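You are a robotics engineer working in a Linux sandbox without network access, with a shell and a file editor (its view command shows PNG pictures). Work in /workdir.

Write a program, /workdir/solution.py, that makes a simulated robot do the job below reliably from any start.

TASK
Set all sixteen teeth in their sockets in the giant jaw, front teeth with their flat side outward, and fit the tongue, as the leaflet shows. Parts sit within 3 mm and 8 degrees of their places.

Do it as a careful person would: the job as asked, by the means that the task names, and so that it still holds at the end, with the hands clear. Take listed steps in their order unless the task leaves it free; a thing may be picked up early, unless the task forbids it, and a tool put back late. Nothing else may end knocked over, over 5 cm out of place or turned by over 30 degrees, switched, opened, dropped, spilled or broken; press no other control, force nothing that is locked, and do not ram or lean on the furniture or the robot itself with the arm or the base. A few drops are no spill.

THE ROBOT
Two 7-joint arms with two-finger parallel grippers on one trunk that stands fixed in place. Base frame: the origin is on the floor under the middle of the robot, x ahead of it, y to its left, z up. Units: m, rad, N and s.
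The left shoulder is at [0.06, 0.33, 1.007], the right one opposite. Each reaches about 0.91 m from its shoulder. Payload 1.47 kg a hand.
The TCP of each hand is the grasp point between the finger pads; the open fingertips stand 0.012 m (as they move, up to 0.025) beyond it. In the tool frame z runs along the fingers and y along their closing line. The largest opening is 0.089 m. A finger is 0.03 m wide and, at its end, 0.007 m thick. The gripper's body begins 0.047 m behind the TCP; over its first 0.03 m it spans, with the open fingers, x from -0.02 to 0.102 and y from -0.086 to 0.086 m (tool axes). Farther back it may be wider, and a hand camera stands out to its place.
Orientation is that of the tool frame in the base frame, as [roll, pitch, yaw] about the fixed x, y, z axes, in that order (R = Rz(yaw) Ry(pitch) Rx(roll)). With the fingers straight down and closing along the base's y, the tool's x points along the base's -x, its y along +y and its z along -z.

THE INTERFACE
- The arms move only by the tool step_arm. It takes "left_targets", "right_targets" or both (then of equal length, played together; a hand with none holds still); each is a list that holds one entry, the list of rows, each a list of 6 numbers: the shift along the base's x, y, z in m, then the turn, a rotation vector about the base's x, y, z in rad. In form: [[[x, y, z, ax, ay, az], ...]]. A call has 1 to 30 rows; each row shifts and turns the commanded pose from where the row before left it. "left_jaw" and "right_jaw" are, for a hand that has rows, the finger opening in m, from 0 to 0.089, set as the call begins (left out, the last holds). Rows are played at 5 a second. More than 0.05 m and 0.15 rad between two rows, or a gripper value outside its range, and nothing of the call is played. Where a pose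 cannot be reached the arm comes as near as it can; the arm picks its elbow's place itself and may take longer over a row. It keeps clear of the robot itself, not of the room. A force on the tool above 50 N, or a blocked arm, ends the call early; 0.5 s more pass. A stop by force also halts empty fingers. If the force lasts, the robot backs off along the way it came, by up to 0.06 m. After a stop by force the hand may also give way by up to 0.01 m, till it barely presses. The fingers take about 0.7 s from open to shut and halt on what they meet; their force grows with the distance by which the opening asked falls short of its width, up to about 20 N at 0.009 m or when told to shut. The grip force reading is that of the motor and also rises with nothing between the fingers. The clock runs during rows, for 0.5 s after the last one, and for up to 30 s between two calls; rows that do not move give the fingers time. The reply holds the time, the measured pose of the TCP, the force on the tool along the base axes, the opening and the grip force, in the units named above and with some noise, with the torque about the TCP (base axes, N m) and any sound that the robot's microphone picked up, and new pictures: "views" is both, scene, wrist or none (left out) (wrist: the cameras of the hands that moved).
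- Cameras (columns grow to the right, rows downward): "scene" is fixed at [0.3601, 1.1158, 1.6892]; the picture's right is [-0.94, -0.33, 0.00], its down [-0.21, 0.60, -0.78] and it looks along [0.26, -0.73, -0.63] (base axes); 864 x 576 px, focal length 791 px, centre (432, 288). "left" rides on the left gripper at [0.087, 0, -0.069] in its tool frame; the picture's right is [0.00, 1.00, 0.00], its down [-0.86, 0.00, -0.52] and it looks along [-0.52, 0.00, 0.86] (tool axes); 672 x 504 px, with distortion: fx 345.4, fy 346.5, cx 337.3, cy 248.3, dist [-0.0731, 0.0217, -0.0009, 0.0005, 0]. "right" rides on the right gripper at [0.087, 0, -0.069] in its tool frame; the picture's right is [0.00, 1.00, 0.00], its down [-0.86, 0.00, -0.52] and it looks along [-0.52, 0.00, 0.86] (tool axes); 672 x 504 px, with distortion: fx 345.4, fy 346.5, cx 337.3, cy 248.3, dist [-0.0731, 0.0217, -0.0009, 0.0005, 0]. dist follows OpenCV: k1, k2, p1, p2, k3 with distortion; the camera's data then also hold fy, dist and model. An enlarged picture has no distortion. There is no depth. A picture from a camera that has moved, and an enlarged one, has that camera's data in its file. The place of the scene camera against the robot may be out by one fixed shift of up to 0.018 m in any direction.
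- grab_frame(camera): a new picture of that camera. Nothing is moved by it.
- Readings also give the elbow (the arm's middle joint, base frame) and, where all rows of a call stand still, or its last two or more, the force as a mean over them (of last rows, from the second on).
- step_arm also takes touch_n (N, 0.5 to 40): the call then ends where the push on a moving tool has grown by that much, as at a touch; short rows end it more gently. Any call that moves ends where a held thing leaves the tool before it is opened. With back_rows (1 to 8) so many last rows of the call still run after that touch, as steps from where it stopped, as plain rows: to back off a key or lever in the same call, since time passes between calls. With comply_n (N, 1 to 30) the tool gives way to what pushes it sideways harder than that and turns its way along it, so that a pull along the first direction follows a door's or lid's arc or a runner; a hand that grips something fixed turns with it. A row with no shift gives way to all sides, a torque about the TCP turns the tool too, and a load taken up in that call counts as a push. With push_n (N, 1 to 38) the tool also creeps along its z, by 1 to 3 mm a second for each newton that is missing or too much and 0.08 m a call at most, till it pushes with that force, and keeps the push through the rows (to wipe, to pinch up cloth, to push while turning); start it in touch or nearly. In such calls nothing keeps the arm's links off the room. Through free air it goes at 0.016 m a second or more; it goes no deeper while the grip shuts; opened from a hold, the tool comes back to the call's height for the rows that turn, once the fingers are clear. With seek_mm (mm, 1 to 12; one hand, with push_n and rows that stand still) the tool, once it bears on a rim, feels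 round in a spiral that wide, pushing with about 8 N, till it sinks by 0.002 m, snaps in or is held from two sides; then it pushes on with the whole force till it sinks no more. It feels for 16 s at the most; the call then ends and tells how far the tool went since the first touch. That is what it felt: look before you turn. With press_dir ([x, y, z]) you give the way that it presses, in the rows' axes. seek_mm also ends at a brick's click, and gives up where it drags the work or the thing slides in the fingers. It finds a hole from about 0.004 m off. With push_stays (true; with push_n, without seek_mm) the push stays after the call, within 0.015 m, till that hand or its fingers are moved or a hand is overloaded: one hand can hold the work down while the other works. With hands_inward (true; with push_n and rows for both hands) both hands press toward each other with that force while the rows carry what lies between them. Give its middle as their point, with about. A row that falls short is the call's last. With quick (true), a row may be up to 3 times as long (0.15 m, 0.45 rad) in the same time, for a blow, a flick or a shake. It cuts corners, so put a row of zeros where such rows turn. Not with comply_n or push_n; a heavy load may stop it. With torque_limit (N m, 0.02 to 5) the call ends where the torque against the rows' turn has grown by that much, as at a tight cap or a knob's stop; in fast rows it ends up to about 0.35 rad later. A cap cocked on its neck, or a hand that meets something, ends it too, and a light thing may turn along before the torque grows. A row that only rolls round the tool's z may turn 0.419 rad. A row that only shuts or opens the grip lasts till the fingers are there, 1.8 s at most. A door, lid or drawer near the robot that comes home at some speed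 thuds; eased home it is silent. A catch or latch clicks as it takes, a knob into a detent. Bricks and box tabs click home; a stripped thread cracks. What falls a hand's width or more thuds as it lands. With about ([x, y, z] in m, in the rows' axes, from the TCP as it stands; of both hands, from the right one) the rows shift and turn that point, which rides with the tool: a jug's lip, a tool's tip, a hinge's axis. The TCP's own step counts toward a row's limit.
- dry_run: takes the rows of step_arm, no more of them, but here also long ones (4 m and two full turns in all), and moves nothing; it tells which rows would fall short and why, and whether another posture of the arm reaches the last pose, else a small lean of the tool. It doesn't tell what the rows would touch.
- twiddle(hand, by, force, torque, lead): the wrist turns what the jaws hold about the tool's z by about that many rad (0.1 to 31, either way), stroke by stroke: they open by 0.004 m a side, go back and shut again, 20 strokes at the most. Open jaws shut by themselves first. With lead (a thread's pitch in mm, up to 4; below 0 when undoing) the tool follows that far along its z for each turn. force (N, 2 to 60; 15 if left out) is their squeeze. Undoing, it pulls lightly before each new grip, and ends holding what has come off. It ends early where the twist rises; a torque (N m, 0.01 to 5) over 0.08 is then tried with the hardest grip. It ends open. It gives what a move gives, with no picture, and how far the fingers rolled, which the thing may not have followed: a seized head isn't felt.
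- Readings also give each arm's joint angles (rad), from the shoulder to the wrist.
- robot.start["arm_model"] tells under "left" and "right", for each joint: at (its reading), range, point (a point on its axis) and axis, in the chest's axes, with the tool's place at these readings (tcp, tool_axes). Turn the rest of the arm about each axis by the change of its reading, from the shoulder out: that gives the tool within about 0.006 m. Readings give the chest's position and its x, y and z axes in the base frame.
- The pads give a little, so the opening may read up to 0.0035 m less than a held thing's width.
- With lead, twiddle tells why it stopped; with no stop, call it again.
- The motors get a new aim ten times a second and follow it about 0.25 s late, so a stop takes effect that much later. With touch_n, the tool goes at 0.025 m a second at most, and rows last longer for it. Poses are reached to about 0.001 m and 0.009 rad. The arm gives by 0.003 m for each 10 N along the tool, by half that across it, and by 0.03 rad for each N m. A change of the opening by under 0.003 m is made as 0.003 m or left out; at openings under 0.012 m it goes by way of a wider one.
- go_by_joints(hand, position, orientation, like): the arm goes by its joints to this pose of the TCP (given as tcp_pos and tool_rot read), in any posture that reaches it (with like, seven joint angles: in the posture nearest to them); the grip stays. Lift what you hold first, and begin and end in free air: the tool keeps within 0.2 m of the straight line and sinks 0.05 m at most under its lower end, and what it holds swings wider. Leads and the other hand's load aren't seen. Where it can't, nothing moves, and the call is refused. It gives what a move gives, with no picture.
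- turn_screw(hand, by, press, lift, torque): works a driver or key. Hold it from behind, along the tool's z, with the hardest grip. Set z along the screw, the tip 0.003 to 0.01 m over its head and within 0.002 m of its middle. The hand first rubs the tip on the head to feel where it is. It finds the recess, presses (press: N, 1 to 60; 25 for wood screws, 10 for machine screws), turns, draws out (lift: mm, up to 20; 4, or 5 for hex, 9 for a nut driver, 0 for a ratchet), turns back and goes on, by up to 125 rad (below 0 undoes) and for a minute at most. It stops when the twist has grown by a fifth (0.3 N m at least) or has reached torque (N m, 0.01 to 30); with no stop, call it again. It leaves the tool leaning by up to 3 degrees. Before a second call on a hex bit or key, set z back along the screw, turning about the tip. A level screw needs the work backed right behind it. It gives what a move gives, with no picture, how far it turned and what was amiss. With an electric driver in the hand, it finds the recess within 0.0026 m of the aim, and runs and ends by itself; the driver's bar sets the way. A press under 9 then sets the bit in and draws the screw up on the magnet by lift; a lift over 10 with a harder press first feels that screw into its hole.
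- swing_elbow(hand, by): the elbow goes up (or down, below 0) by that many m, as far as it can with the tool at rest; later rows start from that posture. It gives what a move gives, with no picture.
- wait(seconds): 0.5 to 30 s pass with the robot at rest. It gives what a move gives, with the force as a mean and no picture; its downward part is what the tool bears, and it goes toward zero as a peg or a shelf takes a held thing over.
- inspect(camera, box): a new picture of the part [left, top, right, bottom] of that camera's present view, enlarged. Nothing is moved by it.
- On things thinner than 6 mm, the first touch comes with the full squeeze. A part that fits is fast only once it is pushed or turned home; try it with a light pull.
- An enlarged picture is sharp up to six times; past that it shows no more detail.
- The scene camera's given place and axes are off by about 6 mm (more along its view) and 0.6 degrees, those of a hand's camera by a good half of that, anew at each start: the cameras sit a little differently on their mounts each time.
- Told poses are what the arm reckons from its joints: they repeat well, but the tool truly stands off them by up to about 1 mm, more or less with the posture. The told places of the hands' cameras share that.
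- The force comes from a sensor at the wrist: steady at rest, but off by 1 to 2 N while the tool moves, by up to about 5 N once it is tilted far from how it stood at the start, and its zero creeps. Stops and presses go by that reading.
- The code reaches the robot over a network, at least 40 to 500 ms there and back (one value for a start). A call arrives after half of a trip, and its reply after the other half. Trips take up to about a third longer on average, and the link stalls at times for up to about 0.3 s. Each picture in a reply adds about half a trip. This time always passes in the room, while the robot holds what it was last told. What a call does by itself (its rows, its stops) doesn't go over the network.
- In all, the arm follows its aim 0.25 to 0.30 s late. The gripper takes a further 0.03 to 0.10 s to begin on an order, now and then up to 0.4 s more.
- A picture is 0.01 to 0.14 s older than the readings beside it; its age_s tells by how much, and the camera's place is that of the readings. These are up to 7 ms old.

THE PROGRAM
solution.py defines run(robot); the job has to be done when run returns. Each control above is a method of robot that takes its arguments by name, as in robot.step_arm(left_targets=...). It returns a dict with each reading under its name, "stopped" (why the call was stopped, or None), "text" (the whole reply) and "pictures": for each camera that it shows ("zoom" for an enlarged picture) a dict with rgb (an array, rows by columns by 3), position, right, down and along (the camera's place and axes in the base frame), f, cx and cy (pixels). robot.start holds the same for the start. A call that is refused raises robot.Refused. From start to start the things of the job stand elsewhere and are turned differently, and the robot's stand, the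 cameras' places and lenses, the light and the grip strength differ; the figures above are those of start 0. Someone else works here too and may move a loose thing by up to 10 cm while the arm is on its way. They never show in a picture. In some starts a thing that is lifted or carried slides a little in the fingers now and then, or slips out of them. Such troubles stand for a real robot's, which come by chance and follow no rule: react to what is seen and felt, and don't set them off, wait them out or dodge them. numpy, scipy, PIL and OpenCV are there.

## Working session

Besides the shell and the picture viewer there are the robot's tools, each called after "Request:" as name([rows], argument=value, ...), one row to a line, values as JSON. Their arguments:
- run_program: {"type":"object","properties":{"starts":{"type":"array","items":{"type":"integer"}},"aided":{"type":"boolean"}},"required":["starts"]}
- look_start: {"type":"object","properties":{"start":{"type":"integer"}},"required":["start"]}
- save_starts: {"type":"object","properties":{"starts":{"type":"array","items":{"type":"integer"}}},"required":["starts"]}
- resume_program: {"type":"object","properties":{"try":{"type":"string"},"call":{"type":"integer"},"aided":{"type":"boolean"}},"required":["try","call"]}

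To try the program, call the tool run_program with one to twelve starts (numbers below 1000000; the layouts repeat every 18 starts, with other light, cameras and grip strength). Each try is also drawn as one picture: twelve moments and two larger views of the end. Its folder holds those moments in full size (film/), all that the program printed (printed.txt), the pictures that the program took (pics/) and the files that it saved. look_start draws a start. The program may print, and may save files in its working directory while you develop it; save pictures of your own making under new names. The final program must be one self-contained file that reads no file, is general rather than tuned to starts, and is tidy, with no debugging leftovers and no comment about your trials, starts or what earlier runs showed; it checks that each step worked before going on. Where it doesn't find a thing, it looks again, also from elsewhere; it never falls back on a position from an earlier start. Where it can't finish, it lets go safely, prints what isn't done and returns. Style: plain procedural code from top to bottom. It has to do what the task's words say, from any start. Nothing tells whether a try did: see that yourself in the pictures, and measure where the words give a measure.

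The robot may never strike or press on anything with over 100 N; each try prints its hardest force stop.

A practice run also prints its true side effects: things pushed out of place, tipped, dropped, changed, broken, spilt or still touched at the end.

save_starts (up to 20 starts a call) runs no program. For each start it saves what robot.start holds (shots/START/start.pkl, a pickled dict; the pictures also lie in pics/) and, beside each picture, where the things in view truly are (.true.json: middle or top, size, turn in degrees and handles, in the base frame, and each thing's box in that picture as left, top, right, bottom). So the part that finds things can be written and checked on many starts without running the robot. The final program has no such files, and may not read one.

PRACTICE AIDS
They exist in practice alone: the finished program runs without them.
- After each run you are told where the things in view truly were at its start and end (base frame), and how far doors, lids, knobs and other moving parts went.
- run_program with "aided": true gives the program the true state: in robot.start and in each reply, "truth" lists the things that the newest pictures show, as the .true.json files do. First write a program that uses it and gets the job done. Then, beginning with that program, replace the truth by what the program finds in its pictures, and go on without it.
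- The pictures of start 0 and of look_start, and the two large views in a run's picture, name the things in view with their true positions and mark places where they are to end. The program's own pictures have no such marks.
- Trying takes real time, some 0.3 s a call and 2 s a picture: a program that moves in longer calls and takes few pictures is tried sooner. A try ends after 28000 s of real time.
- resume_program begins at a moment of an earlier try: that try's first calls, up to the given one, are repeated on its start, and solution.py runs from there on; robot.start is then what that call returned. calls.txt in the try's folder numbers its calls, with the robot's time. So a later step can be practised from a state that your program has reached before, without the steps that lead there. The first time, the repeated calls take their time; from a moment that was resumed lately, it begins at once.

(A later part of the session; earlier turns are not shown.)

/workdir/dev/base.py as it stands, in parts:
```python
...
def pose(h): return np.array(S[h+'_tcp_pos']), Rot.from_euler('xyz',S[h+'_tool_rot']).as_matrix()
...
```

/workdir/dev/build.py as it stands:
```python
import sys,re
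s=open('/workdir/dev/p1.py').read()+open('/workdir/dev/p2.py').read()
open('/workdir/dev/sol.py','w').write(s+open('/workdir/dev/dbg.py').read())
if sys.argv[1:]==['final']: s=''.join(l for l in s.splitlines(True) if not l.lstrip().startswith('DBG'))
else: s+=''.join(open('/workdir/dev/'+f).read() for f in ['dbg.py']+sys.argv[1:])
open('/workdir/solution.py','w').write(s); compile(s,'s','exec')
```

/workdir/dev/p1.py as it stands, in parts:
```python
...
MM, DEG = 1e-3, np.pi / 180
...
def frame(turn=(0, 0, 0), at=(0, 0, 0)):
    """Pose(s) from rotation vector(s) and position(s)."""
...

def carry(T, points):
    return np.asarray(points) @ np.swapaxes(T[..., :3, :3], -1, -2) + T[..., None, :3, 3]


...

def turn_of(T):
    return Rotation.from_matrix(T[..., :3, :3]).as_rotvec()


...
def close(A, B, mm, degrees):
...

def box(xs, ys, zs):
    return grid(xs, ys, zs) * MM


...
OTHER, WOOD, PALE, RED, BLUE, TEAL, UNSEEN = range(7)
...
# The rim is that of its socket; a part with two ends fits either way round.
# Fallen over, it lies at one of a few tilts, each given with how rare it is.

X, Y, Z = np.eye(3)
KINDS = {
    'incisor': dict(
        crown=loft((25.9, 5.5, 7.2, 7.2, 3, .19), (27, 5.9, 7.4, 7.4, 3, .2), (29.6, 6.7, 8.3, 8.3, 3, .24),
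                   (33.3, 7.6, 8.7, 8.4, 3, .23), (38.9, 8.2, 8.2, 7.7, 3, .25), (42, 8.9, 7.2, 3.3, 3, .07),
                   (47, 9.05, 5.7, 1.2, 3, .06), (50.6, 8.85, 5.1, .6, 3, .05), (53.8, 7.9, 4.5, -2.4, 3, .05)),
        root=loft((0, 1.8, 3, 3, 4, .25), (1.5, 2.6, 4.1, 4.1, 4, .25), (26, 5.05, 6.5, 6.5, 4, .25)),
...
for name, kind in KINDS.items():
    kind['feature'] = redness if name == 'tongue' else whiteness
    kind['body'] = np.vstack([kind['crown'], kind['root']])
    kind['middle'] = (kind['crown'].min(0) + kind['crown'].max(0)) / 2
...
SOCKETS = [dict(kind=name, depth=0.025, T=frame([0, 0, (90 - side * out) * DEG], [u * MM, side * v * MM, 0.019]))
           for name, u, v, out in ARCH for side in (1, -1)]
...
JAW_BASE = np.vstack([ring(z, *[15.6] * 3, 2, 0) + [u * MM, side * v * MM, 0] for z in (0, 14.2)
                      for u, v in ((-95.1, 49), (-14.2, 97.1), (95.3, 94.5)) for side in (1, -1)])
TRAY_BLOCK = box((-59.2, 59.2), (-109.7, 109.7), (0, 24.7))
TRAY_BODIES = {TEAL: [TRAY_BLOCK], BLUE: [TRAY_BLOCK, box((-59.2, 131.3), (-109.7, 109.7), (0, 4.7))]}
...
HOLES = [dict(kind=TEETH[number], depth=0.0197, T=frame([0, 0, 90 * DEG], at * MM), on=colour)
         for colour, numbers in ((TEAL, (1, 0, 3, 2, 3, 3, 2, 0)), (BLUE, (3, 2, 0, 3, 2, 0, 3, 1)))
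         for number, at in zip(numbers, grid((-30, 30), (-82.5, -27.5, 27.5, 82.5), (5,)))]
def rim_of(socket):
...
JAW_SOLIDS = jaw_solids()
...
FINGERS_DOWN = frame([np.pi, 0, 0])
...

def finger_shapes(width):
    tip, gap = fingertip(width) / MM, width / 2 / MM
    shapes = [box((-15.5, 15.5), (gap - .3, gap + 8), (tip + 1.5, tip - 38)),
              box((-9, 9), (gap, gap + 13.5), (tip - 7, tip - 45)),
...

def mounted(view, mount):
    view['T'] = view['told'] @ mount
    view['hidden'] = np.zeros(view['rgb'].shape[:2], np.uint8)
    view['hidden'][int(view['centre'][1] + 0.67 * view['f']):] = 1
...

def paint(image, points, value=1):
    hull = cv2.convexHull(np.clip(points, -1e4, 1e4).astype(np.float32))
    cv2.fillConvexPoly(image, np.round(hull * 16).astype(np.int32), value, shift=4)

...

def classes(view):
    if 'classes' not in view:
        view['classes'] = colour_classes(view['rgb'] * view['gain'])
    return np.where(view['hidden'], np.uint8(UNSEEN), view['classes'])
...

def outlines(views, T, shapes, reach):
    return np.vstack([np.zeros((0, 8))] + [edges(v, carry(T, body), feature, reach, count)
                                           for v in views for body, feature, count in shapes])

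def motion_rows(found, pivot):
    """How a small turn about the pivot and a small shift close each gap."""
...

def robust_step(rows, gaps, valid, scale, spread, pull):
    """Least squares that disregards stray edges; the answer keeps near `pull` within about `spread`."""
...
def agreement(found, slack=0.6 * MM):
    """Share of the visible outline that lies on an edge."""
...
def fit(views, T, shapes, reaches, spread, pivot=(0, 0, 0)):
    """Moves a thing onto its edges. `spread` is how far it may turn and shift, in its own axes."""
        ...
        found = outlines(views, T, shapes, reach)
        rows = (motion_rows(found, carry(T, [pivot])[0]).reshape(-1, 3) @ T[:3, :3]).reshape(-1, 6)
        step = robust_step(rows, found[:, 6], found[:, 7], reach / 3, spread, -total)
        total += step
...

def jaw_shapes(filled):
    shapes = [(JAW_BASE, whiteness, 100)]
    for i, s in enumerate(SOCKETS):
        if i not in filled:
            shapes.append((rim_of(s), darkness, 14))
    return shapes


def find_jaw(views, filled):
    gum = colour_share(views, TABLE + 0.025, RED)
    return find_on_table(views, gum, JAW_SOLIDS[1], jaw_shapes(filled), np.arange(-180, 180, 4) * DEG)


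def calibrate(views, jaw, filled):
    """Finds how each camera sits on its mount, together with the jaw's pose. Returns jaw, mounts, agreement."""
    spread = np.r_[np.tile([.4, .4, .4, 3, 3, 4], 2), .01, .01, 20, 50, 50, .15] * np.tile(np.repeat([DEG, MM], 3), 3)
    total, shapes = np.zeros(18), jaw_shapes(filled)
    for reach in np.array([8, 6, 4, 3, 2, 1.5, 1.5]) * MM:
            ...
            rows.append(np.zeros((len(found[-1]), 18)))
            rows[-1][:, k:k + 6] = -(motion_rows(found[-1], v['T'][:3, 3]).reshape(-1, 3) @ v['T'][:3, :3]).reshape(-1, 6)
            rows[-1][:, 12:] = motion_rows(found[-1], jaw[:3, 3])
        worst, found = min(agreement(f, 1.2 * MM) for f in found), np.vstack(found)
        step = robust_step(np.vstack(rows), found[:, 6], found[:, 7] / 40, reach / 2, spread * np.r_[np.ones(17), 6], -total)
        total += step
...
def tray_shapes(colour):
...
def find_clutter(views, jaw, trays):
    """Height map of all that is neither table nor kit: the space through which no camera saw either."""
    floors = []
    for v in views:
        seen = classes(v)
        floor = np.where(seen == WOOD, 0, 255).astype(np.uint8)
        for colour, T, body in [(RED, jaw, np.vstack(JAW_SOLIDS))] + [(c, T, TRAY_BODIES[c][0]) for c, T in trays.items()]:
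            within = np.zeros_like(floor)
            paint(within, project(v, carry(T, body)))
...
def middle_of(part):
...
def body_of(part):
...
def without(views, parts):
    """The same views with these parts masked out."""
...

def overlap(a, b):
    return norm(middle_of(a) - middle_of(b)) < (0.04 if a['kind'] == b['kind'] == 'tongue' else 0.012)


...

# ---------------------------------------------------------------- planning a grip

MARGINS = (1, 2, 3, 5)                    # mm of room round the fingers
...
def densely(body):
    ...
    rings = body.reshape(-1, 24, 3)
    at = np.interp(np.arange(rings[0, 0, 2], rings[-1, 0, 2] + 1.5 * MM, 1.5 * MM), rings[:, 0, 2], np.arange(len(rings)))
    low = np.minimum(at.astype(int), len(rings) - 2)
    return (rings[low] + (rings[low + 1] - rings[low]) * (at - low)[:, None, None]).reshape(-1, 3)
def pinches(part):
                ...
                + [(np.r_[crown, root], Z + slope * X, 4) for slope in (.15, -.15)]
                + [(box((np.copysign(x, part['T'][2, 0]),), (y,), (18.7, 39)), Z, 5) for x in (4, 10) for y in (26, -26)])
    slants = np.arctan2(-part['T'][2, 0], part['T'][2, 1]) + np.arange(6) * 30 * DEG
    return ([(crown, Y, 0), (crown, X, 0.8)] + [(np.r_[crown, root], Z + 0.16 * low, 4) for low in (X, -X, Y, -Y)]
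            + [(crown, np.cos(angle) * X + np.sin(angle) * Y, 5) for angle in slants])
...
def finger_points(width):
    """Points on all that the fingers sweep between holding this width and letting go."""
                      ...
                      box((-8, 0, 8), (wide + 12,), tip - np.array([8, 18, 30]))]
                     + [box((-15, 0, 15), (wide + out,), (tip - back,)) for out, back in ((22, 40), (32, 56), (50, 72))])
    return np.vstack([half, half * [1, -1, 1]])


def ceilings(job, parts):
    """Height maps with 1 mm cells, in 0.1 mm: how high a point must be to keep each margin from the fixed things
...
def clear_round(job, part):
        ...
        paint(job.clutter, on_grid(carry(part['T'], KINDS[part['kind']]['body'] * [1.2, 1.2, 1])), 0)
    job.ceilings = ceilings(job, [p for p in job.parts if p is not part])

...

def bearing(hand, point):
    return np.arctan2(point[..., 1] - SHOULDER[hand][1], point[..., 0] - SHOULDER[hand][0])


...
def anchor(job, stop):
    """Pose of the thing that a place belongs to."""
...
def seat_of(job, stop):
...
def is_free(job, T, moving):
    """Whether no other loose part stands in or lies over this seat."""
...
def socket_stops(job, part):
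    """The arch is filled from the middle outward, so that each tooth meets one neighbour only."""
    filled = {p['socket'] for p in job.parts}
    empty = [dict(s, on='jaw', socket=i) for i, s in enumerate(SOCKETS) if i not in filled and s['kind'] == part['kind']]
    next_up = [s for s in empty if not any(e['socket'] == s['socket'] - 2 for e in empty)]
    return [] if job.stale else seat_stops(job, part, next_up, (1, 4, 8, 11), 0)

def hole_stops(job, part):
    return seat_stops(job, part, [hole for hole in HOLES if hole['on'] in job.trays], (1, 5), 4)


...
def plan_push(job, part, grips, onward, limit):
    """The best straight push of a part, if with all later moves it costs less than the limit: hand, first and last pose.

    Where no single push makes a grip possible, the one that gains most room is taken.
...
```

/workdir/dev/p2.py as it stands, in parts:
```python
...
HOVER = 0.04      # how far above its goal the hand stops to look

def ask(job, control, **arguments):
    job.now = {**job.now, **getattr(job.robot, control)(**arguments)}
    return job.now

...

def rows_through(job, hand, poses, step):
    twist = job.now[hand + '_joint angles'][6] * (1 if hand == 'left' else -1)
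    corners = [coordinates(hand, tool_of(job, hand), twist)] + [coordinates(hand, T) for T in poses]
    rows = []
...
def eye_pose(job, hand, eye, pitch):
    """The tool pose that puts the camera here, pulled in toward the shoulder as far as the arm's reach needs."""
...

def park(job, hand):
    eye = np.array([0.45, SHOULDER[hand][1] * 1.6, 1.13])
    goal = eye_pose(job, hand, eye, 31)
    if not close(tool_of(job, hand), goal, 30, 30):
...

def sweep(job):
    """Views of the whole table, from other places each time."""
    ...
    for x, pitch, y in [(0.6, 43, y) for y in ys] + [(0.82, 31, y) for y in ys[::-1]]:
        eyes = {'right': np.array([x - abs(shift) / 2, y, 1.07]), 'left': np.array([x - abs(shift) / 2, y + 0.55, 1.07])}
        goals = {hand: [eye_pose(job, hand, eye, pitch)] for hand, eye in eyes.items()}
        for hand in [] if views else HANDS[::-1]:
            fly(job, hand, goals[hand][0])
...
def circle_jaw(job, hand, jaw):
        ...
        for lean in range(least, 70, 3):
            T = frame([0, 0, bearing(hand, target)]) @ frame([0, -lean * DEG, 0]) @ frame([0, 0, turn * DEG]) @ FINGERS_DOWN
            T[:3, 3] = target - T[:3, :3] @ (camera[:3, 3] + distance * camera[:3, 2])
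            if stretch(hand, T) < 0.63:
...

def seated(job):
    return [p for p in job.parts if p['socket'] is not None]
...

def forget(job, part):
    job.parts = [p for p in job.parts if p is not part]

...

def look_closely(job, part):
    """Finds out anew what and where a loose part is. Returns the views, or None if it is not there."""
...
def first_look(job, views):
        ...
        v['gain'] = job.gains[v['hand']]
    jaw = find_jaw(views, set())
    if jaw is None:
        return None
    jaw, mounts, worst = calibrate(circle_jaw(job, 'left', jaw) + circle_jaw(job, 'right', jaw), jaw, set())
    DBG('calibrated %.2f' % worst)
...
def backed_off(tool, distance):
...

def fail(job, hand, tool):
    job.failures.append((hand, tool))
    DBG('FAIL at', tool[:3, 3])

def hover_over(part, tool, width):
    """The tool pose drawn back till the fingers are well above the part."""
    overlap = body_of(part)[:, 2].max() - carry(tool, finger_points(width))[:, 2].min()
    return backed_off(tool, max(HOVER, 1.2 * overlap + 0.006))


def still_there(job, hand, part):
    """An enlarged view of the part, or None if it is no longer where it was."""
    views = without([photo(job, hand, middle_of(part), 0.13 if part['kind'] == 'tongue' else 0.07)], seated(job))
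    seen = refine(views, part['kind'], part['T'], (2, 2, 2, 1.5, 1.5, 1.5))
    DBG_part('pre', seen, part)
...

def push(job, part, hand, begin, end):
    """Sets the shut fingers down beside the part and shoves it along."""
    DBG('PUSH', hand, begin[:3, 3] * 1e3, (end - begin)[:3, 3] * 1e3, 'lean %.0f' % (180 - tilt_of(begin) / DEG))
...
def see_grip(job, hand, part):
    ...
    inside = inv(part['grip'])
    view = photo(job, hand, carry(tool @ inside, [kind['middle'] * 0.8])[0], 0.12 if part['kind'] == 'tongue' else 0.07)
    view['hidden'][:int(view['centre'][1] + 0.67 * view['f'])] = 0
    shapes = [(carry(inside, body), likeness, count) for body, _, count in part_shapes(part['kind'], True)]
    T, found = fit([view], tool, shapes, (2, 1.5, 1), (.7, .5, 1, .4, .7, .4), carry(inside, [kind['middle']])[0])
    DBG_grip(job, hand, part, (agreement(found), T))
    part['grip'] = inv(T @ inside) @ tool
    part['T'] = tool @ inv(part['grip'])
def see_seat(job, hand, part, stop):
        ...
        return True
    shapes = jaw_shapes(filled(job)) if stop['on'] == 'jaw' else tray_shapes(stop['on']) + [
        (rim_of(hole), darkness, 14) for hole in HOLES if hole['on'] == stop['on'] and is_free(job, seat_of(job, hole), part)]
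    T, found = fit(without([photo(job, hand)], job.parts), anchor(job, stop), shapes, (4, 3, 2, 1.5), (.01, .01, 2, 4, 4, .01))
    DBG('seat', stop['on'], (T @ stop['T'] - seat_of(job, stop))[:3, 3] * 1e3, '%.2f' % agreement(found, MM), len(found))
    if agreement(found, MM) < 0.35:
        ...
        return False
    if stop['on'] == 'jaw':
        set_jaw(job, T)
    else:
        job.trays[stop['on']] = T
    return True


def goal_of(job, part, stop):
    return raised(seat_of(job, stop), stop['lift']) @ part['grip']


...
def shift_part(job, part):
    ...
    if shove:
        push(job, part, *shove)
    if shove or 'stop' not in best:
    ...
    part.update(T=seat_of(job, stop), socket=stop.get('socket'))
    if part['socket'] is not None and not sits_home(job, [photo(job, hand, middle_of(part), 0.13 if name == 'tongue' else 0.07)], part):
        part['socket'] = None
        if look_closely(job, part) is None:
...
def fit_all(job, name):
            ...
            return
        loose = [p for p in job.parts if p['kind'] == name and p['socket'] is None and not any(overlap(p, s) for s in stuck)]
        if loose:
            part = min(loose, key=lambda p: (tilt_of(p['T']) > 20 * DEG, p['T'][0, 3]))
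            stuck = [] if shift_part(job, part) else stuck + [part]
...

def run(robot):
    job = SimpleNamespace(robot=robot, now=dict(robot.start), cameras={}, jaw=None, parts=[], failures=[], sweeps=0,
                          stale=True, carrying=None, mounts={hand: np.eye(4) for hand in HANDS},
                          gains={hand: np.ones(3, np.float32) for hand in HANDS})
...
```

```bash
cd /workdir/dev; python - <<'E'
from sub import sub
import re
sub('p1.py',
"""            rows[-1][:, k:k + 6] = -(motion_rows(found[-1], v['T'][:3, 3]).reshape(-1, 3) @ v['T'][:3, :3]).reshape(-1, 6)
""","""            rows[-1][:, k:k + 6] = -in_axes(motion_rows(found[-1], v['T'][:3, 3]), v['T'])
""",
"""        rows = (motion_rows(found, carry(T, [pivot])[0]).reshape(-1, 3) @ T[:3, :3]).reshape(-1, 6)
""","""        rows = in_axes(motion_rows(found, carry(T, [pivot])[0]), T)
""",
"""def robust_step(""","""def in_axes(rows, T):
    \"\"\"The same rows for a turn and a shift in the axes of T.\"\"\"
    return (rows.reshape(-1, 3) @ T[:3, :3]).reshape(-1, 6)


def robust_step(""",
"""    spread = np.r_[np.tile([.4, .4, .4, 3, 3, 4], 2), .01, .01, 20, 50, 50, .15] * np.tile(np.repeat([DEG, MM], 3), 3)
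""","""    spread = np.r_[np.tile([.4, .4, .4, 3, 3, 4], 2), .01, .01, 20, 50, 50, .9] * np.tile(np.repeat([DEG, MM], 3), 3)
""",
"reach / 2, spread * np.r_[np.ones(17), 6], -total)","reach / 2, spread, -total)",
"""    floors = []
    for v in views:""","""    blocks = [(RED, jaw, np.vstack(JAW_SOLIDS))] + [(colour, T, TRAY_BLOCK) for colour, T in trays.items()]
    floors = []
    for v in views:""",
"""        for colour, T, body in [(RED, jaw, np.vstack(JAW_SOLIDS))] + [(c, T, TRAY_BODIES[c][0]) for c, T in trays.items()]:
""","""        for colour, T, body in blocks:
""",
"""    at = np.interp(np.arange(rings[0, 0, 2], rings[-1, 0, 2] + 1.5 * MM, 1.5 * MM), rings[:, 0, 2], np.arange(len(rings)))
""","""    heights = rings[:, 0, 2]
    at = np.interp(np.arange(heights[0], heights[-1] + 1.5 * MM, 1.5 * MM), heights, np.arange(len(rings)))
""",
"""                + [(box((np.copysign(x, part['T'][2, 0]),), (y,), (18.7, 39)), Z, 5) for x in (4, 10) for y in (26, -26)])
""","""                + [(box((np.copysign(x, part['T'][2, 0]),), (y,), (18.7, 39)), Z, 5)
                   for x in (4, 10) for y in (26, -26)])
""",
"""                     + [box((-15, 0, 15), (wide + out,), (tip - back,)) for out, back in ((22, 40), (32, 56), (50, 72))])
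""","""                     + [box((-15, 0, 15), (wide + out,), (tip - back,))
                        for out, back in ((22, 40), (32, 56), (50, 72))])
""",
"""    filled = {p['socket'] for p in job.parts}
    empty = [dict(s, on='jaw', socket=i) for i, s in enumerate(SOCKETS) if i not in filled and s['kind'] == part['kind']]
""","""    empty = [dict(SOCKETS[i], on='jaw', socket=i) for i in missing(job, part['kind'])]
""",
"""    \"\"\"The best straight push of a part, if with all later moves it costs less than the limit: hand, first and last pose.
""","""    \"\"\"Hand, first and last pose of the best straight push, if with all later moves it costs less than the limit.
""",
"""def carry(T, points):
""","""def carry(T, points):
    \"\"\"Points given in the frame T, in the frame that T is given in.\"\"\"
""",
"""def turn_of(T):
""","""def turn_of(T):
    \"\"\"Rotation vector of a pose.\"\"\"
""",
"""def box(xs, ys, zs):
""","""def box(xs, ys, zs):
    \"\"\"All points with these coordinates in mm.\"\"\"
""",
"""def finger_shapes(width):
""","""def finger_shapes(width):
    \"\"\"Convex pieces that enclose the fingers, in the tool frame.\"\"\"
""",
"""def mounted(view, mount):
""","""def mounted(view, mount):
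    \"\"\"Corrects the view's pose for the way the camera sits on its mount.\"\"\"
""",
"""def paint(image, points, value=1):
""","""def paint(image, points, value=1):
    \"\"\"Fills the convex hull of the points.\"\"\"
""",
"""def classes(view):
""","""def classes(view):
    \"\"\"The colour class of each pixel.\"\"\"
""",
"""def outlines(views, T, shapes, reach):
""","""def outlines(views, T, shapes, reach):
    \"\"\"The edges of a thing in all views. A shape is a convex body, its colour feature and a count of points.\"\"\"
""",
"""def jaw_shapes(filled):
""","""def jaw_shapes(taken):
    \"\"\"The jaw's base and the rims of all sockets but those taken.\"\"\"
""",
"""    shapes = [(JAW_BASE, whiteness, 100)]
    for i, s in enumerate(SOCKETS):
        if i not in filled:
            shapes.append((rim_of(s), darkness, 14))
    return shapes
""","""    return [(JAW_BASE, whiteness, 100)] + [(rim_of(s), darkness, 14) for i, s in enumerate(SOCKETS) if i not in taken]
""",
"def find_jaw(views, filled):","def find_jaw(views, taken):",
"JAW_SOLIDS[1], jaw_shapes(filled),","JAW_SOLIDS[1], jaw_shapes(taken),",
"def calibrate(views, jaw, filled):","def calibrate(views, jaw):",
"np.zeros(18), jaw_shapes(filled)","np.zeros(18), jaw_shapes(())",
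"""def overlap(a, b):
""","""def overlap(a, b):
    \"\"\"Whether two findings are too near each other to be two parts.\"\"\"
""",
"""def bearing(hand, point):
""","""def bearing(hand, point):
    \"\"\"Azimuth of a point as seen from the shoulder.\"\"\"
""",
"""def hole_stops(job, part):
""","""def hole_stops(job, part):
    \"\"\"Empty holes of the trays, in which a tooth can stand to be gripped anew.\"\"\"
""",
"""    kind['feature'] = redness if name == 'tongue' else whiteness
""","""    kind['feature'], kind['field'] = (redness, 0.13) if name == 'tongue' else (whiteness, 0.07)
""",
"""# Fallen over, it lies at one of a few tilts, each given with how rare it is.
""","""# Fallen over, it lies at one of a few tilts, each given with how rare it is.
# Its feature is the colour that marks its outline, its field the size that a close picture of it shows.
""",
"""# ---------------------------------------------------------------- planning a grip
""","""# ---------------------------------------------------------------- keeping book
# A part is a dict with its kind, its pose T and the number of its socket, or None while it is loose.

def seated(job):
    return [p for p in job.parts if p['socket'] is not None]


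def filled(job):
    return {p['socket'] for p in seated(job)}


def missing(job, name):
    \"\"\"The empty sockets of one kind.\"\"\"
    return [i for i, s in enumerate(SOCKETS) if s['kind'] == name and i not in filled(job)]


def others(job, part):
    return [p for p in job.parts if p is not part]


def set_jaw(job, jaw):
    job.jaw = jaw
    for part in seated(job):
        part['T'] = jaw @ SOCKETS[part['socket']]['T']


def note_if_seated(job, part):
    \"\"\"Books the part into the empty socket in which it stands, if it does.\"\"\"
    kind = KINDS[part['kind']]
    middle = frame(at=kind['middle'])
    for i in missing(job, part['kind']):
        seat = job.jaw @ SOCKETS[i]['T']
        if any(close(part['T'] @ middle, seat @ frame(end * np.pi * Z) @ middle, 2.5, 12)
               for end in range(kind['ends'])):
            part.update(socket=i, T=seat)


# ---------------------------------------------------------------- planning a grip
""",
"ceilings(job, [p for p in job.parts if p is not part])","ceilings(job, others(job, part))",
)
s=open('p2.py').read()
a=s.index("def seated(job):"); b=s.index("def look_closely(")
open('p2.py','w').write(s[:a]+s[b:])
sub('p2.py',
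"        forget(job, part)\n","        job.parts = others(job, part)\n",
"""        eyes = {'right': np.array([x - abs(shift) / 2, y, 1.07]), 'left': np.array([x - abs(shift) / 2, y + 0.55, 1.07])}
        goals = {hand: [eye_pose(job, hand, eye, pitch)] for hand, eye in eyes.items()}
""","""        eye = np.array([x - abs(shift) / 2, y, 1.07])
        goals = {hand: [eye_pose(job, hand, eye + aside * Y, pitch)] for hand, aside in (('right', 0), ('left', 0.55))}
""",
"""            T = frame([0, 0, bearing(hand, target)]) @ frame([0, -lean * DEG, 0]) @ frame([0, 0, turn * DEG]) @ FINGERS_DOWN
""","""            T = frame(bearing(hand, target) * Z) @ frame(-lean * DEG * Y) @ frame(turn * DEG * Z) @ FINGERS_DOWN
""",
"circle_jaw(job, 'right', jaw), jaw, set())","circle_jaw(job, 'right', jaw), jaw)",
"find_jaw(views, set())","find_jaw(views, ())",
"""    shapes = jaw_shapes(filled(job)) if stop['on'] == 'jaw' else tray_shapes(stop['on']) + [
        (rim_of(hole), darkness, 14) for hole in HOLES if hole['on'] == stop['on'] and is_free(job, seat_of(job, hole), part)]
    T, found = fit(without([photo(job, hand)], job.parts), anchor(job, stop), shapes, (4, 3, 2, 1.5), (.01, .01, 2, 4, 4, .01))
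""","""    if stop['on'] == 'jaw':
        shapes = jaw_shapes(filled(job))
    else:
        empty = [hole for hole in HOLES if hole['on'] == stop['on'] and is_free(job, seat_of(job, hole), part)]
        shapes = tray_shapes(stop['on']) + [(rim_of(hole), darkness, 14) for hole in empty]
    views = without([photo(job, hand)], job.parts)
    T, found = fit(views, anchor(job, stop), shapes, (4, 3, 2, 1.5), (.01, .01, 2, 4, 4, .01))
""",
"""    if part['socket'] is not None and not sits_home(job, [photo(job, hand, middle_of(part), 0.13 if name == 'tongue' else 0.07)], part):
""","""    if stop['on'] == 'jaw' and not sits_home(job, [close_up(job, hand, part)], part):
""",
"""    views = without([photo(job, hand, middle_of(part), 0.13 if part['kind'] == 'tongue' else 0.07)], seated(job))
""","""    views = without([close_up(job, hand, part)], seated(job))
""",
"[kind['middle'] * 0.8])[0], 0.12 if part['kind'] == 'tongue' else 0.07)","[kind['middle'] * 0.8])[0], kind['field'])",
"""def sweep(job):""","""def close_up(job, hand, part):
    return photo(job, hand, middle_of(part), KINDS[part['kind']]['field'])


def sweep(job):""",
"""        loose = [p for p in job.parts if p['kind'] == name and p['socket'] is None and not any(overlap(p, s) for s in stuck)]
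""","""        loose = [p for p in job.parts
                 if p['kind'] == name and p['socket'] is None and not any(overlap(p, s) for s in stuck)]
""",
"def push(job, part, hand, begin, end):","def push(job, hand, begin, end):",
"push(job, part, *shove)","push(job, *shove)",
"Sets the shut fingers down beside the part and shoves it along.","Sets the shut fingers down beside a part and shoves it along.",
"""    T, found = fit([view], tool, shapes, (2, 1.5, 1), (.7, .5, 1, .4, .7, .4), carry(inside, [kind['middle']])[0])
    DBG_grip(job, hand, part, (agreement(found), T))
""","""    T, _ = fit([view], tool, shapes, (2, 1.5, 1), (.7, .5, 1, .4, .7, .4), carry(inside, [kind['middle']])[0])
    DBG_grip(job, hand, part, (agreement(_), T))
""",
"""def ask(job, control, **arguments):
""","""def ask(job, control, **arguments):
    \"\"\"Calls the robot and keeps the newest of each reading.\"\"\"
""",
"""def rows_through(job, hand, poses, step):
""","""def rows_through(job, hand, poses, step):
    \"\"\"The rows for step_arm that lead through these poses, with a halt at each corner.\"\"\"
""",
"""def park(job, hand):
""","""def park(job, hand):
    \"\"\"Takes the hand out of the way, high beside its shoulder.\"\"\"
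""",
"""def fail(job, hand, tool):
""","""def fail(job, hand, tool):
    \"\"\"Notes a pose that did not work, so that the planner prefers others.\"\"\"
""",
"""def goal_of(job, part, stop):
""","""def goal_of(job, part, stop):
    \"\"\"The tool pose at which the held part is let go at this stop.\"\"\"
""",
"""    overlap = body_of(part)[:, 2].max() - carry(tool, finger_points(width))[:, 2].min()
    return backed_off(tool, max(HOVER, 1.2 * overlap + 0.006))
""","""    depth = body_of(part)[:, 2].max() - carry(tool, finger_points(width))[:, 2].min()
    return backed_off(tool, max(HOVER, 1.2 * depth + 0.006))
""",
"""def run(robot):
""","""def run(robot):
    \"\"\"Does the job. While `job.stale` is set, what is known of the table has to be looked at anew.\"\"\"
""",
)
E
python build.py; python t18.py | sed -n '1,9p'; python build.py final; cd ..; awk 'length>120{print FNR": "$0}' solution.py; grep -n "DBG\|truth\|open(\|forget" solution.py; wc solution.py; tail -n 120 solution.py
```

```text
incisor [2400 2400 2400 2400 2400 2400 2400 2400 2400 2400 2400 2400]
canine [2400 2400 2400 2400 2400 2400 2400 2400 2400 2400 2400 2400]
premolar [2400 2400 2400 2400 2400 2400 2400 2400 2400 2400 2400 2400]
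molar [2400 2400 2400 2400 2400 2400 2400 2400 2400 2400 2400 2400]
tongue [2400 2400 2400 2400 2400 2400 2400  308  264 2400 2400  154  154  318  318]
014_start19
   ton [837.  458.   12.1] tilt 175 yaw -82 sc 0.    PLAN tongue left pinch 8 across 1 inset 6 lean 30>30 cost 32.3 table None lift 1.0
   ton [604.  124.   10.8] tilt 180 yaw -0 sc 0.7    PLAN tongue right pinch 0 across -1 inset 8 lean 75>63 cost 19.2 table None lift 1.0
   ton [604.  126.4  33.1] tilt 42 yaw 90 sc 0.73    PLAN tongue left pinch 0 across 0 inset 8 lean 50>7 cost 2.5 jaw 16 lift 1.0
 1523  9981 73628 solution.py
            return True
        move(job, {hand: [raised(aim, max(0.034, short + 0.005))]}, step=0.01, rest=0)
    return False


def place(job, hand, part, stop):
    """Takes the held part to its stop, or else to the next best, and lets go. Returns where it was left, or None."""
    barred = []
    while stop and abs(opening(job, hand) - part['width']) < 0.003:
        if (bring(job, hand, raised(goal_of(job, part, stop), 0.06)) and abs(opening(job, hand) - part['width']) < 0.003
                and see_seat(job, hand, part, stop)):
            see_grip(job, hand, part)
            if lower(job, hand, part, stop):
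                let_go(job, hand)
                return stop
        if holds(job, hand):
            fail(job, hand, goal_of(job, part, stop))
            barred.append(stop['on'])
            stop = replan(job, hand, part, barred)
    set_down(job)
    return None


def let_go(job, hand):
    set_fingers(job, hand, min(opening(job, hand) + 2 * SLACK + MM, 0.089))
    job.carrying = None
    move(job, {hand: [backed_off(tool_of(job, hand), HOVER)]}, step=0.015)


def set_down(job):
    """Leaves what is still held on an open spot of the table, whichever way up."""
    (hand, part), job.carrying = job.carrying or (None, None), None
    if hand is None or not holds(job, hand):
        return
    points, merit = open_spots(job, part)
    spot = points.reshape(-1, 2)[(merit - np.maximum(norm(points - SHOULDER[hand][:2], axis=-1) - 0.68, 0)).argmax()]
    goal = frame([0, 0, bearing(hand, spot)], [*spot, TABLE + 0.02]) @ FINGERS_DOWN @ frame([0, 25 * DEG, 0])
    bring(job, hand, above(goal))
    move(job, {hand: [goal]}, step=0.004, rest=0, touch_n=2)
    let_go(job, hand)


def shift_part(job, part):
    """Brings a loose part one move nearer to its socket. False if there is no such move."""
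    name, expected = part['kind'], middle_of(part)
    views = look_closely(job, part)
    if views is None or norm(middle_of(part) - expected) > 0.012:
        job.stale = True
    if job.stale or part['kind'] != name or part['socket'] is not None:
        return True
    clear_round(job, part)
    grips = grips_for(part)
    best, onward = plan(job, part, grips, grip_costs(job, grips, part['T']) + grips['cost'])
    shove = best['cost'] > 40 and plan_push(job, part, grips, onward, best['cost'])
    if shove:
        push(job, *shove)
    if shove or 'stop' not in best:
        return bool(shove)
    hand = best['hand']
    if not pick(job, part, views, hand, best['grip'], best['width']):
        return True
    stop = place(job, hand, part, best['stop'])
    if stop is None:
        job.stale = True
        return True
    part.update(T=seat_of(job, stop), socket=stop.get('socket'))
    if stop['on'] == 'jaw' and not sits_home(job, [close_up(job, hand, part)], part):
        part['socket'] = None
        if look_closely(job, part) is None:
            job.stale = True
    return True


def fit_all(job, name):
    """Fills the sockets of one kind, the handiest part first."""
    searches, stuck = 0, []
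    for _ in range(10 + 2 * len(missing(job, name))):
        if not missing(job, name) or job.stale and not survey(job):
            return
        loose = [p for p in job.parts
                 if p['kind'] == name and p['socket'] is None and not any(overlap(p, s) for s in stuck)]
        if loose:
            part = min(loose, key=lambda p: (tilt_of(p['T']) > 20 * DEG, p['T'][0, 3]))
            stuck = [] if shift_part(job, part) else stuck + [part]
        elif searches == 2:
            return
        else:
            job.stale, searches, stuck = True, searches + 1, []


def assemble(job):
    """Fits the parts in the leaflet's order and checks them. True if all sit as they should."""
    for name in KINDS:
        fit_all(job, name)
    if job.stale and not survey(job):
        return False
    check_jaw(job)
    return len(seated(job)) == len(SOCKETS) and not job.stale


def run(robot):
    """Does the job. While `job.stale` is set, what is known of the table has to be looked at anew."""
    job = SimpleNamespace(robot=robot, now=dict(robot.start), cameras={}, jaw=None, parts=[], failures=[], sweeps=0,
                          stale=True, carrying=None, mounts={hand: np.eye(4) for hand in HANDS},
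                          gains={hand: np.ones(3, np.float32) for hand in HANDS})
    for hand in HANDS:
        view = make_view(robot.start['pictures'][hand], hand, tool_of(job, hand), 0.089, np.eye(4), job.gains[hand])
        job.cameras[hand] = dict(view, T=inv(view['tool']) @ view['T'])
    for _ in range(3):
        try:
            if assemble(job):
                break
        except (robot.Refused, ValueError, IndexError, cv2.error) as trouble:
            print('A step went wrong:', trouble)
            set_down(job)
            job.stale = True
    for hand in HANDS:
        park(job, hand)
    left = [f'{len(missing(job, name))} x {name}' for name in KINDS if missing(job, name)]
    print('Not fitted: ' + ', '.join(left) if left else 'All sixteen teeth and the tongue are in place.')
```

Request:
run_program(starts=[100,101,102,103,104,105])

```text
start 100: the program ran to its end; ended at 1023 s after 661 calls; force stops 0; side effects: none; picture: runs/026_start100/film.png
truly, at the start (base frame, m): giant jaw middle [0.727, 0.125, 0.762], turned -89.0 degrees; incisor tooth middle [0.644, 0.413, 0.772], turned -90.0 degrees; incisor tooth middle [0.704, 0.358, 0.772], turned -90.0 degrees; incisor tooth middle [0.591, -0.157, 0.748], turned -103.0 degrees; incisor tooth middle [0.72, -0.042, 0.772], turned -90.0 degrees; canine tooth middle [0.704, 0.468, 0.774], turned -90.0 degrees; canine tooth middle [0.66, -0.207, 0.774], turned -90.0 degrees; premolar tooth middle [0.604, 0.403, 0.765], turned -8.0 degrees; premolar tooth middle [0.704, 0.303, 0.77], turned -90.0 degrees; premolar tooth middle [0.66, -0.042, 0.77], turned -90.0 degrees; premolar tooth middle [0.72, -0.097, 0.77], turned -90.0 degrees; molar tooth middle [0.859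, 0.448, 0.752], turned -51.0 degrees; molar tooth middle [0.644, 0.303, 0.769], turned -90.0 degrees; molar tooth middle [0.747, 0.479, 0.769], turned 88.0 degrees; molar tooth middle [0.66, -0.097, 0.769], turned -90.0 degrees; molar tooth middle [0.72, -0.152, 0.769], turned -90.0 degrees
truly, at the end (base frame, m): giant jaw middle [0.727, 0.125, 0.762], turned -89.0 degrees; incisor tooth middle [0.646, 0.115, 0.786], turned -75.0 degrees; incisor tooth middle [0.654, 0.098, 0.786], turned -51.0 degrees; incisor tooth middle [0.654, 0.149, 0.786], turned -125.0 degrees; incisor tooth middle [0.646, 0.133, 0.786], turned -103.0 degrees; canine tooth middle [0.67, 0.084, 0.789], turned -36.0 degrees; canine tooth middle [0.668, 0.164, 0.789], turned -141.0 degrees; premolar tooth middle [0.687, 0.177, 0.784], turned 29.0 degrees; premolar tooth middle [0.709, 0.186, 0.784], turned 21.0 degrees; premolar tooth middle [0.689, 0.072, 0.784], turned -27.0 degrees; premolar tooth middle [0.711, 0.062, 0.784], turned 160.0 degrees; molar tooth middle [0.809, 0.045, 0.783], turned 178.0 degrees; molar tooth middle [0.737, 0.196, 0.783], turned 15.0 degrees; molar tooth middle [0.807, 0.206, 0.783], turned 3.0 degrees; molar tooth middle [0.738, 0.054, 0.783], turned -13.0 degrees; molar tooth middle [0.774, 0.048, 0.783], turned 173.0 degrees
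All sixteen teeth and the tongue are in place.

start 101: the program ran to its end; ended at 692 s after 482 calls; force stops 0; side effects: none; picture: runs/026_start101/film.png
truly, at the start (base frame, m): giant jaw middle [0.74, 0.13, 0.762], turned -90.0 degrees; incisor tooth middle [0.644, 0.413, 0.772], turned -90.0 degrees; incisor tooth middle [0.704, 0.358, 0.772], turned -90.0 degrees; incisor tooth middle [0.759, -0.091, 0.767], turned -27.0 degrees; incisor tooth middle [0.72, -0.042, 0.772], turned -90.0 degrees; canine tooth middle [0.704, 0.468, 0.774], turned -90.0 degrees; canine tooth middle [0.66, -0.207, 0.774], turned -90.0 degrees; premolar tooth middle [0.644, 0.357, 0.77], turned -90.0 degrees; premolar tooth middle [0.704, 0.303, 0.77], turned -90.0 degrees; premolar tooth middle [0.66, -0.043, 0.77], turned -90.0 degrees; premolar tooth middle [0.72, -0.098, 0.77], turned -90.0 degrees; molar tooth middle [0.644, 0.468, 0.769], turned -90.0 degrees; molar tooth middle [0.644, 0.303, 0.769], turned -90.0 degrees; molar tooth middle [0.759, 0.463, 0.769], turned 14.0 degrees; molar tooth middle [0.66, -0.097, 0.769], turned -90.0 degrees; molar tooth middle [0.72, -0.152, 0.769], turned -90.0 degrees
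truly, at the end (base frame, m): giant jaw middle [0.74, 0.13, 0.762], turned -90.0 degrees; incisor tooth middle [0.659, 0.121, 0.786], turned -75.0 degrees; incisor tooth middle [0.668, 0.105, 0.786], turned -53.0 degrees; incisor tooth middle [0.668, 0.155, 0.786], turned -127.0 degrees; incisor tooth middle [0.66, 0.139, 0.786], turned -104.0 degrees; canine tooth middle [0.682, 0.09, 0.789], turned -38.0 degrees; canine tooth middle [0.681, 0.17, 0.789], turned -142.0 degrees; premolar tooth middle [0.701, 0.183, 0.784], turned -153.0 degrees; premolar tooth middle [0.723, 0.192, 0.784], turned 20.0 degrees; premolar tooth middle [0.701, 0.078, 0.784], turned -28.0 degrees; premolar tooth middle [0.723, 0.068, 0.784], turned 159.0 degrees; molar tooth middle [0.786, 0.207, 0.783], turned -172.0 degrees; molar tooth middle [0.751, 0.201, 0.783], turned 14.0 degrees; molar tooth middle [0.821, 0.21, 0.783], turned 2.0 degrees; molar tooth middle [0.751, 0.059, 0.783], turned -14.0 degrees; molar tooth middle [0.821, 0.049, 0.783], turned 178.0 degrees
All sixteen teeth and the tongue are in place.

start 102: the program ran to its end; ended at 1345 s after 904 calls; force stops 0; side effects: none; picture: runs/026_start102/film.png
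truly, at the start (base frame, m): giant jaw middle [0.74, 0.13, 0.762], turned -90.0 degrees; incisor tooth middle [0.815, 0.484, 0.767], turned -175.0 degrees; incisor tooth middle [0.704, 0.358, 0.772], turned -90.0 degrees; incisor tooth middle [0.66, -0.173, 0.772], turned -90.0 degrees; incisor tooth middle [0.622, -0.044, 0.767], turned -4.0 degrees; canine tooth middle [0.704, 0.468, 0.774], turned -90.0 degrees; canine tooth middle [0.66, -0.228, 0.774], turned -90.0 degrees; premolar tooth middle [0.644, 0.357, 0.77], turned -90.0 degrees; premolar tooth middle [0.704, 0.303, 0.77], turned -90.0 degrees; premolar tooth middle [0.685, -0.01, 0.765], turned -87.0 degrees; premolar tooth middle [0.769, -0.07, 0.748], turned -55.0 degrees; molar tooth middle [0.644, 0.468, 0.769], turned -90.0 degrees; molar tooth middle [0.644, 0.303, 0.769], turned -90.0 degrees; molar tooth middle [0.704, 0.413, 0.769], turned -90.0 degrees; molar tooth middle [0.66, -0.118, 0.769], turned -90.0 degrees; molar tooth middle [0.72, -0.173, 0.769], turned -90.0 degrees
truly, at the end (base frame, m): giant jaw middle [0.74, 0.13, 0.762], turned -90.0 degrees; incisor tooth middle [0.667, 0.105, 0.786], turned -53.0 degrees; incisor tooth middle [0.667, 0.155, 0.786], turned -127.0 degrees; incisor tooth middle [0.659, 0.139, 0.786], turned -104.0 degrees; incisor tooth middle [0.659, 0.121, 0.786], turned -76.0 degrees; canine tooth middle [0.682, 0.09, 0.789], turned -38.0 degrees; canine tooth middle [0.682, 0.17, 0.789], turned -142.0 degrees; premolar tooth middle [0.701, 0.182, 0.784], turned -152.0 degrees; premolar tooth middle [0.723, 0.192, 0.784], turned 21.0 degrees; premolar tooth middle [0.702, 0.078, 0.784], turned -28.0 degrees; premolar tooth middle [0.723, 0.068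, 0.784], turned -21.0 degrees; molar tooth middle [0.751, 0.2, 0.783], turned -166.0 degrees; molar tooth middle [0.786, 0.207, 0.783], turned 8.0 degrees; molar tooth middle [0.821, 0.21, 0.783], turned -178.0 degrees; molar tooth middle [0.751, 0.059, 0.783], turned -13.0 degrees; molar tooth middle [0.786, 0.053, 0.783], turned 172.0 degrees
All sixteen teeth and the tongue are in place.

start 103: the program ran to its end; ended at 1183 s after 898 calls; force stops 0; side effects: none; picture: runs/026_start103/film.png
truly, at the start (base frame, m): giant jaw middle [0.74, 0.13, 0.762], turned -90.0 degrees; incisor tooth middle [0.644, 0.413, 0.772], turned -90.0 degrees; incisor tooth middle [0.759, 0.474, 0.772], turned -99.0 degrees; incisor tooth middle [0.758, -0.046, 0.767], turned 177.0 degrees; incisor tooth middle [0.623, -0.016, 0.767], turned 171.0 degrees; canine tooth middle [0.704, 0.468, 0.774], turned -90.0 degrees; canine tooth middle [0.66, -0.207, 0.774], turned -90.0 degrees; premolar tooth middle [0.644, 0.357, 0.77], turned -90.0 degrees; premolar tooth middle [0.704, 0.303, 0.77], turned -90.0 degrees; premolar tooth middle [0.597, -0.075, 0.748], turned -3.0 degrees; premolar tooth middle [0.72, -0.098, 0.77], turned -90.0 degrees; molar tooth middle [0.644, 0.468, 0.769], turned -90.0 degrees; molar tooth middle [0.644, 0.303, 0.769], turned -90.0 degrees; molar tooth middle [0.704, 0.413, 0.769], turned -90.0 degrees; molar tooth middle [0.66, -0.098, 0.769], turned -90.0 degrees; molar tooth middle [0.72, -0.153, 0.769], turned -90.0 degrees
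truly, at the end (base frame, m): giant jaw middle [0.74, 0.13, 0.762], turned -90.0 degrees; incisor tooth middle [0.667, 0.156, 0.786], turned -127.0 degrees; incisor tooth middle [0.667, 0.104, 0.786], turned -53.0 degrees; incisor tooth middle [0.659, 0.121, 0.786], turned -76.0 degrees; incisor tooth middle [0.659, 0.139, 0.786], turned -104.0 degrees; canine tooth middle [0.682, 0.089, 0.789], turned -38.0 degrees; canine tooth middle [0.682, 0.17, 0.789], turned -143.0 degrees; premolar tooth middle [0.701, 0.183, 0.784], turned -153.0 degrees; premolar tooth middle [0.701, 0.077, 0.784], turned -28.0 degrees; premolar tooth middle [0.723, 0.192, 0.784], turned 21.0 degrees; premolar tooth middle [0.723, 0.068, 0.784], turned 160.0 degrees; molar tooth middle [0.751, 0.201, 0.783], turned -165.0 degrees; molar tooth middle [0.786, 0.207, 0.783], turned 8.0 degrees; molar tooth middle [0.821, 0.21, 0.783], turned -177.0 degrees; molar tooth middle [0.751, 0.059, 0.783], turned -14.0 degrees; molar tooth middle [0.786, 0.052, 0.783], turned 172.0 degrees
All sixteen teeth and the tongue are in place.

start 104: the program ran to its end; ended at 665 s after 483 calls; force stops 0; side effects: none; picture: runs/026_start104/film.png
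truly, at the start (base frame, m): giant jaw middle [0.703, 0.021, 0.762], turned -89.0 degrees; incisor tooth middle [0.757, 0.373, 0.772], turned -179.0 degrees; incisor tooth middle [0.69, 0.251, 0.772], turned -93.0 degrees; incisor tooth middle [0.757, -0.204, 0.767], turned 96.0 degrees; incisor tooth middle [0.72, -0.142, 0.772], turned -90.0 degrees; canine tooth middle [0.816, 0.359, 0.769], turned -175.0 degrees; canine tooth middle [0.66, -0.307, 0.774], turned -90.0 degrees; premolar tooth middle [0.63, 0.254, 0.77], turned -93.0 degrees; premolar tooth middle [0.687, 0.196, 0.77], turned -93.0 degrees; premolar tooth middle [0.66, -0.143, 0.77], turned -90.0 degrees; premolar tooth middle [0.72, -0.198, 0.77], turned -90.0 degrees; molar tooth middle [0.635, 0.364, 0.769], turned -93.0 degrees; molar tooth middle [0.627, 0.199, 0.769], turned -93.0 degrees; molar tooth middle [0.692, 0.306, 0.769], turned -93.0 degrees; molar tooth middle [0.66, -0.197, 0.769], turned -90.0 degrees; molar tooth middle [0.72, -0.252, 0.769], turned -90.0 degrees
truly, at the end (base frame, m): giant jaw middle [0.703, 0.021, 0.762], turned -89.0 degrees; incisor tooth middle [0.63, 0.045, 0.786], turned -125.0 degrees; incisor tooth middle [0.622, 0.01, 0.786], turned -75.0 degrees; incisor tooth middle [0.622, 0.028, 0.786], turned -102.0 degrees; incisor tooth middle [0.631, -0.006, 0.786], turned -51.0 degrees; canine tooth middle [0.644, 0.06, 0.789], turned -141.0 degrees; canine tooth middle [0.646, -0.021, 0.789], turned -34.0 degrees; premolar tooth middle [0.663, 0.073, 0.784], turned 29.0 degrees; premolar tooth middle [0.684, 0.083, 0.784], turned 21.0 degrees; premolar tooth middle [0.665, -0.032, 0.784], turned 154.0 degrees; premolar tooth middle [0.688, -0.041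, 0.784], turned 160.0 degrees; molar tooth middle [0.747, 0.1, 0.783], turned -171.0 degrees; molar tooth middle [0.712, 0.092, 0.783], turned 15.0 degrees; molar tooth middle [0.782, 0.103, 0.783], turned -176.0 degrees; molar tooth middle [0.715, -0.049, 0.783], turned 167.0 degrees; molar tooth middle [0.786, -0.057, 0.783], turned 179.0 degrees
All sixteen teeth and the tongue are in place.

start 105: the program ran to its end; ended at 4874 s after 4321 calls; force stops 0; side effects: none; picture: runs/026_start105/film.png
truly, at the start (base frame, m): giant jaw middle [0.74, 0.03, 0.762], turned -90.0 degrees; incisor tooth middle [0.649, 0.307, 0.772], turned -88.0 degrees; incisor tooth middle [0.711, 0.254, 0.772], turned -88.0 degrees; incisor tooth middle [0.623, -0.11, 0.767], turned -148.0 degrees; incisor tooth middle [0.72, -0.142, 0.772], turned -90.0 degrees; canine tooth middle [0.78, 0.384, 0.774], turned -73.0 degrees; canine tooth middle [0.66, -0.307, 0.774], turned -90.0 degrees; premolar tooth middle [0.651, 0.252, 0.77], turned -88.0 degrees; premolar tooth middle [0.713, 0.199, 0.77], turned -88.0 degrees; premolar tooth middle [0.668, -0.107, 0.765], turned 82.0 degrees; premolar tooth middle [0.76, -0.201, 0.765], turned 88.0 degrees; molar tooth middle [0.648, 0.362, 0.769], turned -88.0 degrees; molar tooth middle [0.653, 0.197, 0.769], turned -88.0 degrees; molar tooth middle [0.709, 0.309, 0.769], turned -88.0 degrees; molar tooth middle [0.66, -0.197, 0.769], turned -90.0 degrees; molar tooth middle [0.72, -0.252, 0.769], turned -90.0 degrees
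truly, at the end (base frame, m): giant jaw middle [0.74, 0.03, 0.762], turned -90.0 degrees; incisor tooth middle [0.649, 0.307, 0.772], turned -88.0 degrees; incisor tooth middle [0.711, 0.254, 0.772], turned -88.0 degrees; incisor tooth middle [0.623, -0.11, 0.767], turned -148.0 degrees; incisor tooth middle [0.72, -0.142, 0.772], turned -90.0 degrees; canine tooth middle [0.78, 0.384, 0.774], turned -73.0 degrees; canine tooth middle [0.66, -0.307, 0.774], turned -90.0 degrees; premolar tooth middle [0.651, 0.252, 0.77], turned -88.0 degrees; premolar tooth middle [0.713, 0.199, 0.77], turned -88.0 degrees; premolar tooth middle [0.668, -0.107, 0.765], turned 82.0 degrees; premolar tooth middle [0.76, -0.201, 0.765], turned 88.0 degrees; molar tooth middle [0.648, 0.362, 0.769], turned -88.0 degrees; molar tooth middle [0.653, 0.197, 0.769], turned -88.0 degrees; molar tooth middle [0.709, 0.309, 0.769], turned -88.0 degrees; molar tooth middle [0.66, -0.197, 0.769], turned -90.0 degrees; molar tooth middle [0.72, -0.252, 0.769], turned -90.0 degrees
Not fitted: 4 x incisor, 2 x canine, 4 x premolar, 6 x molar, 1 x tongue
```

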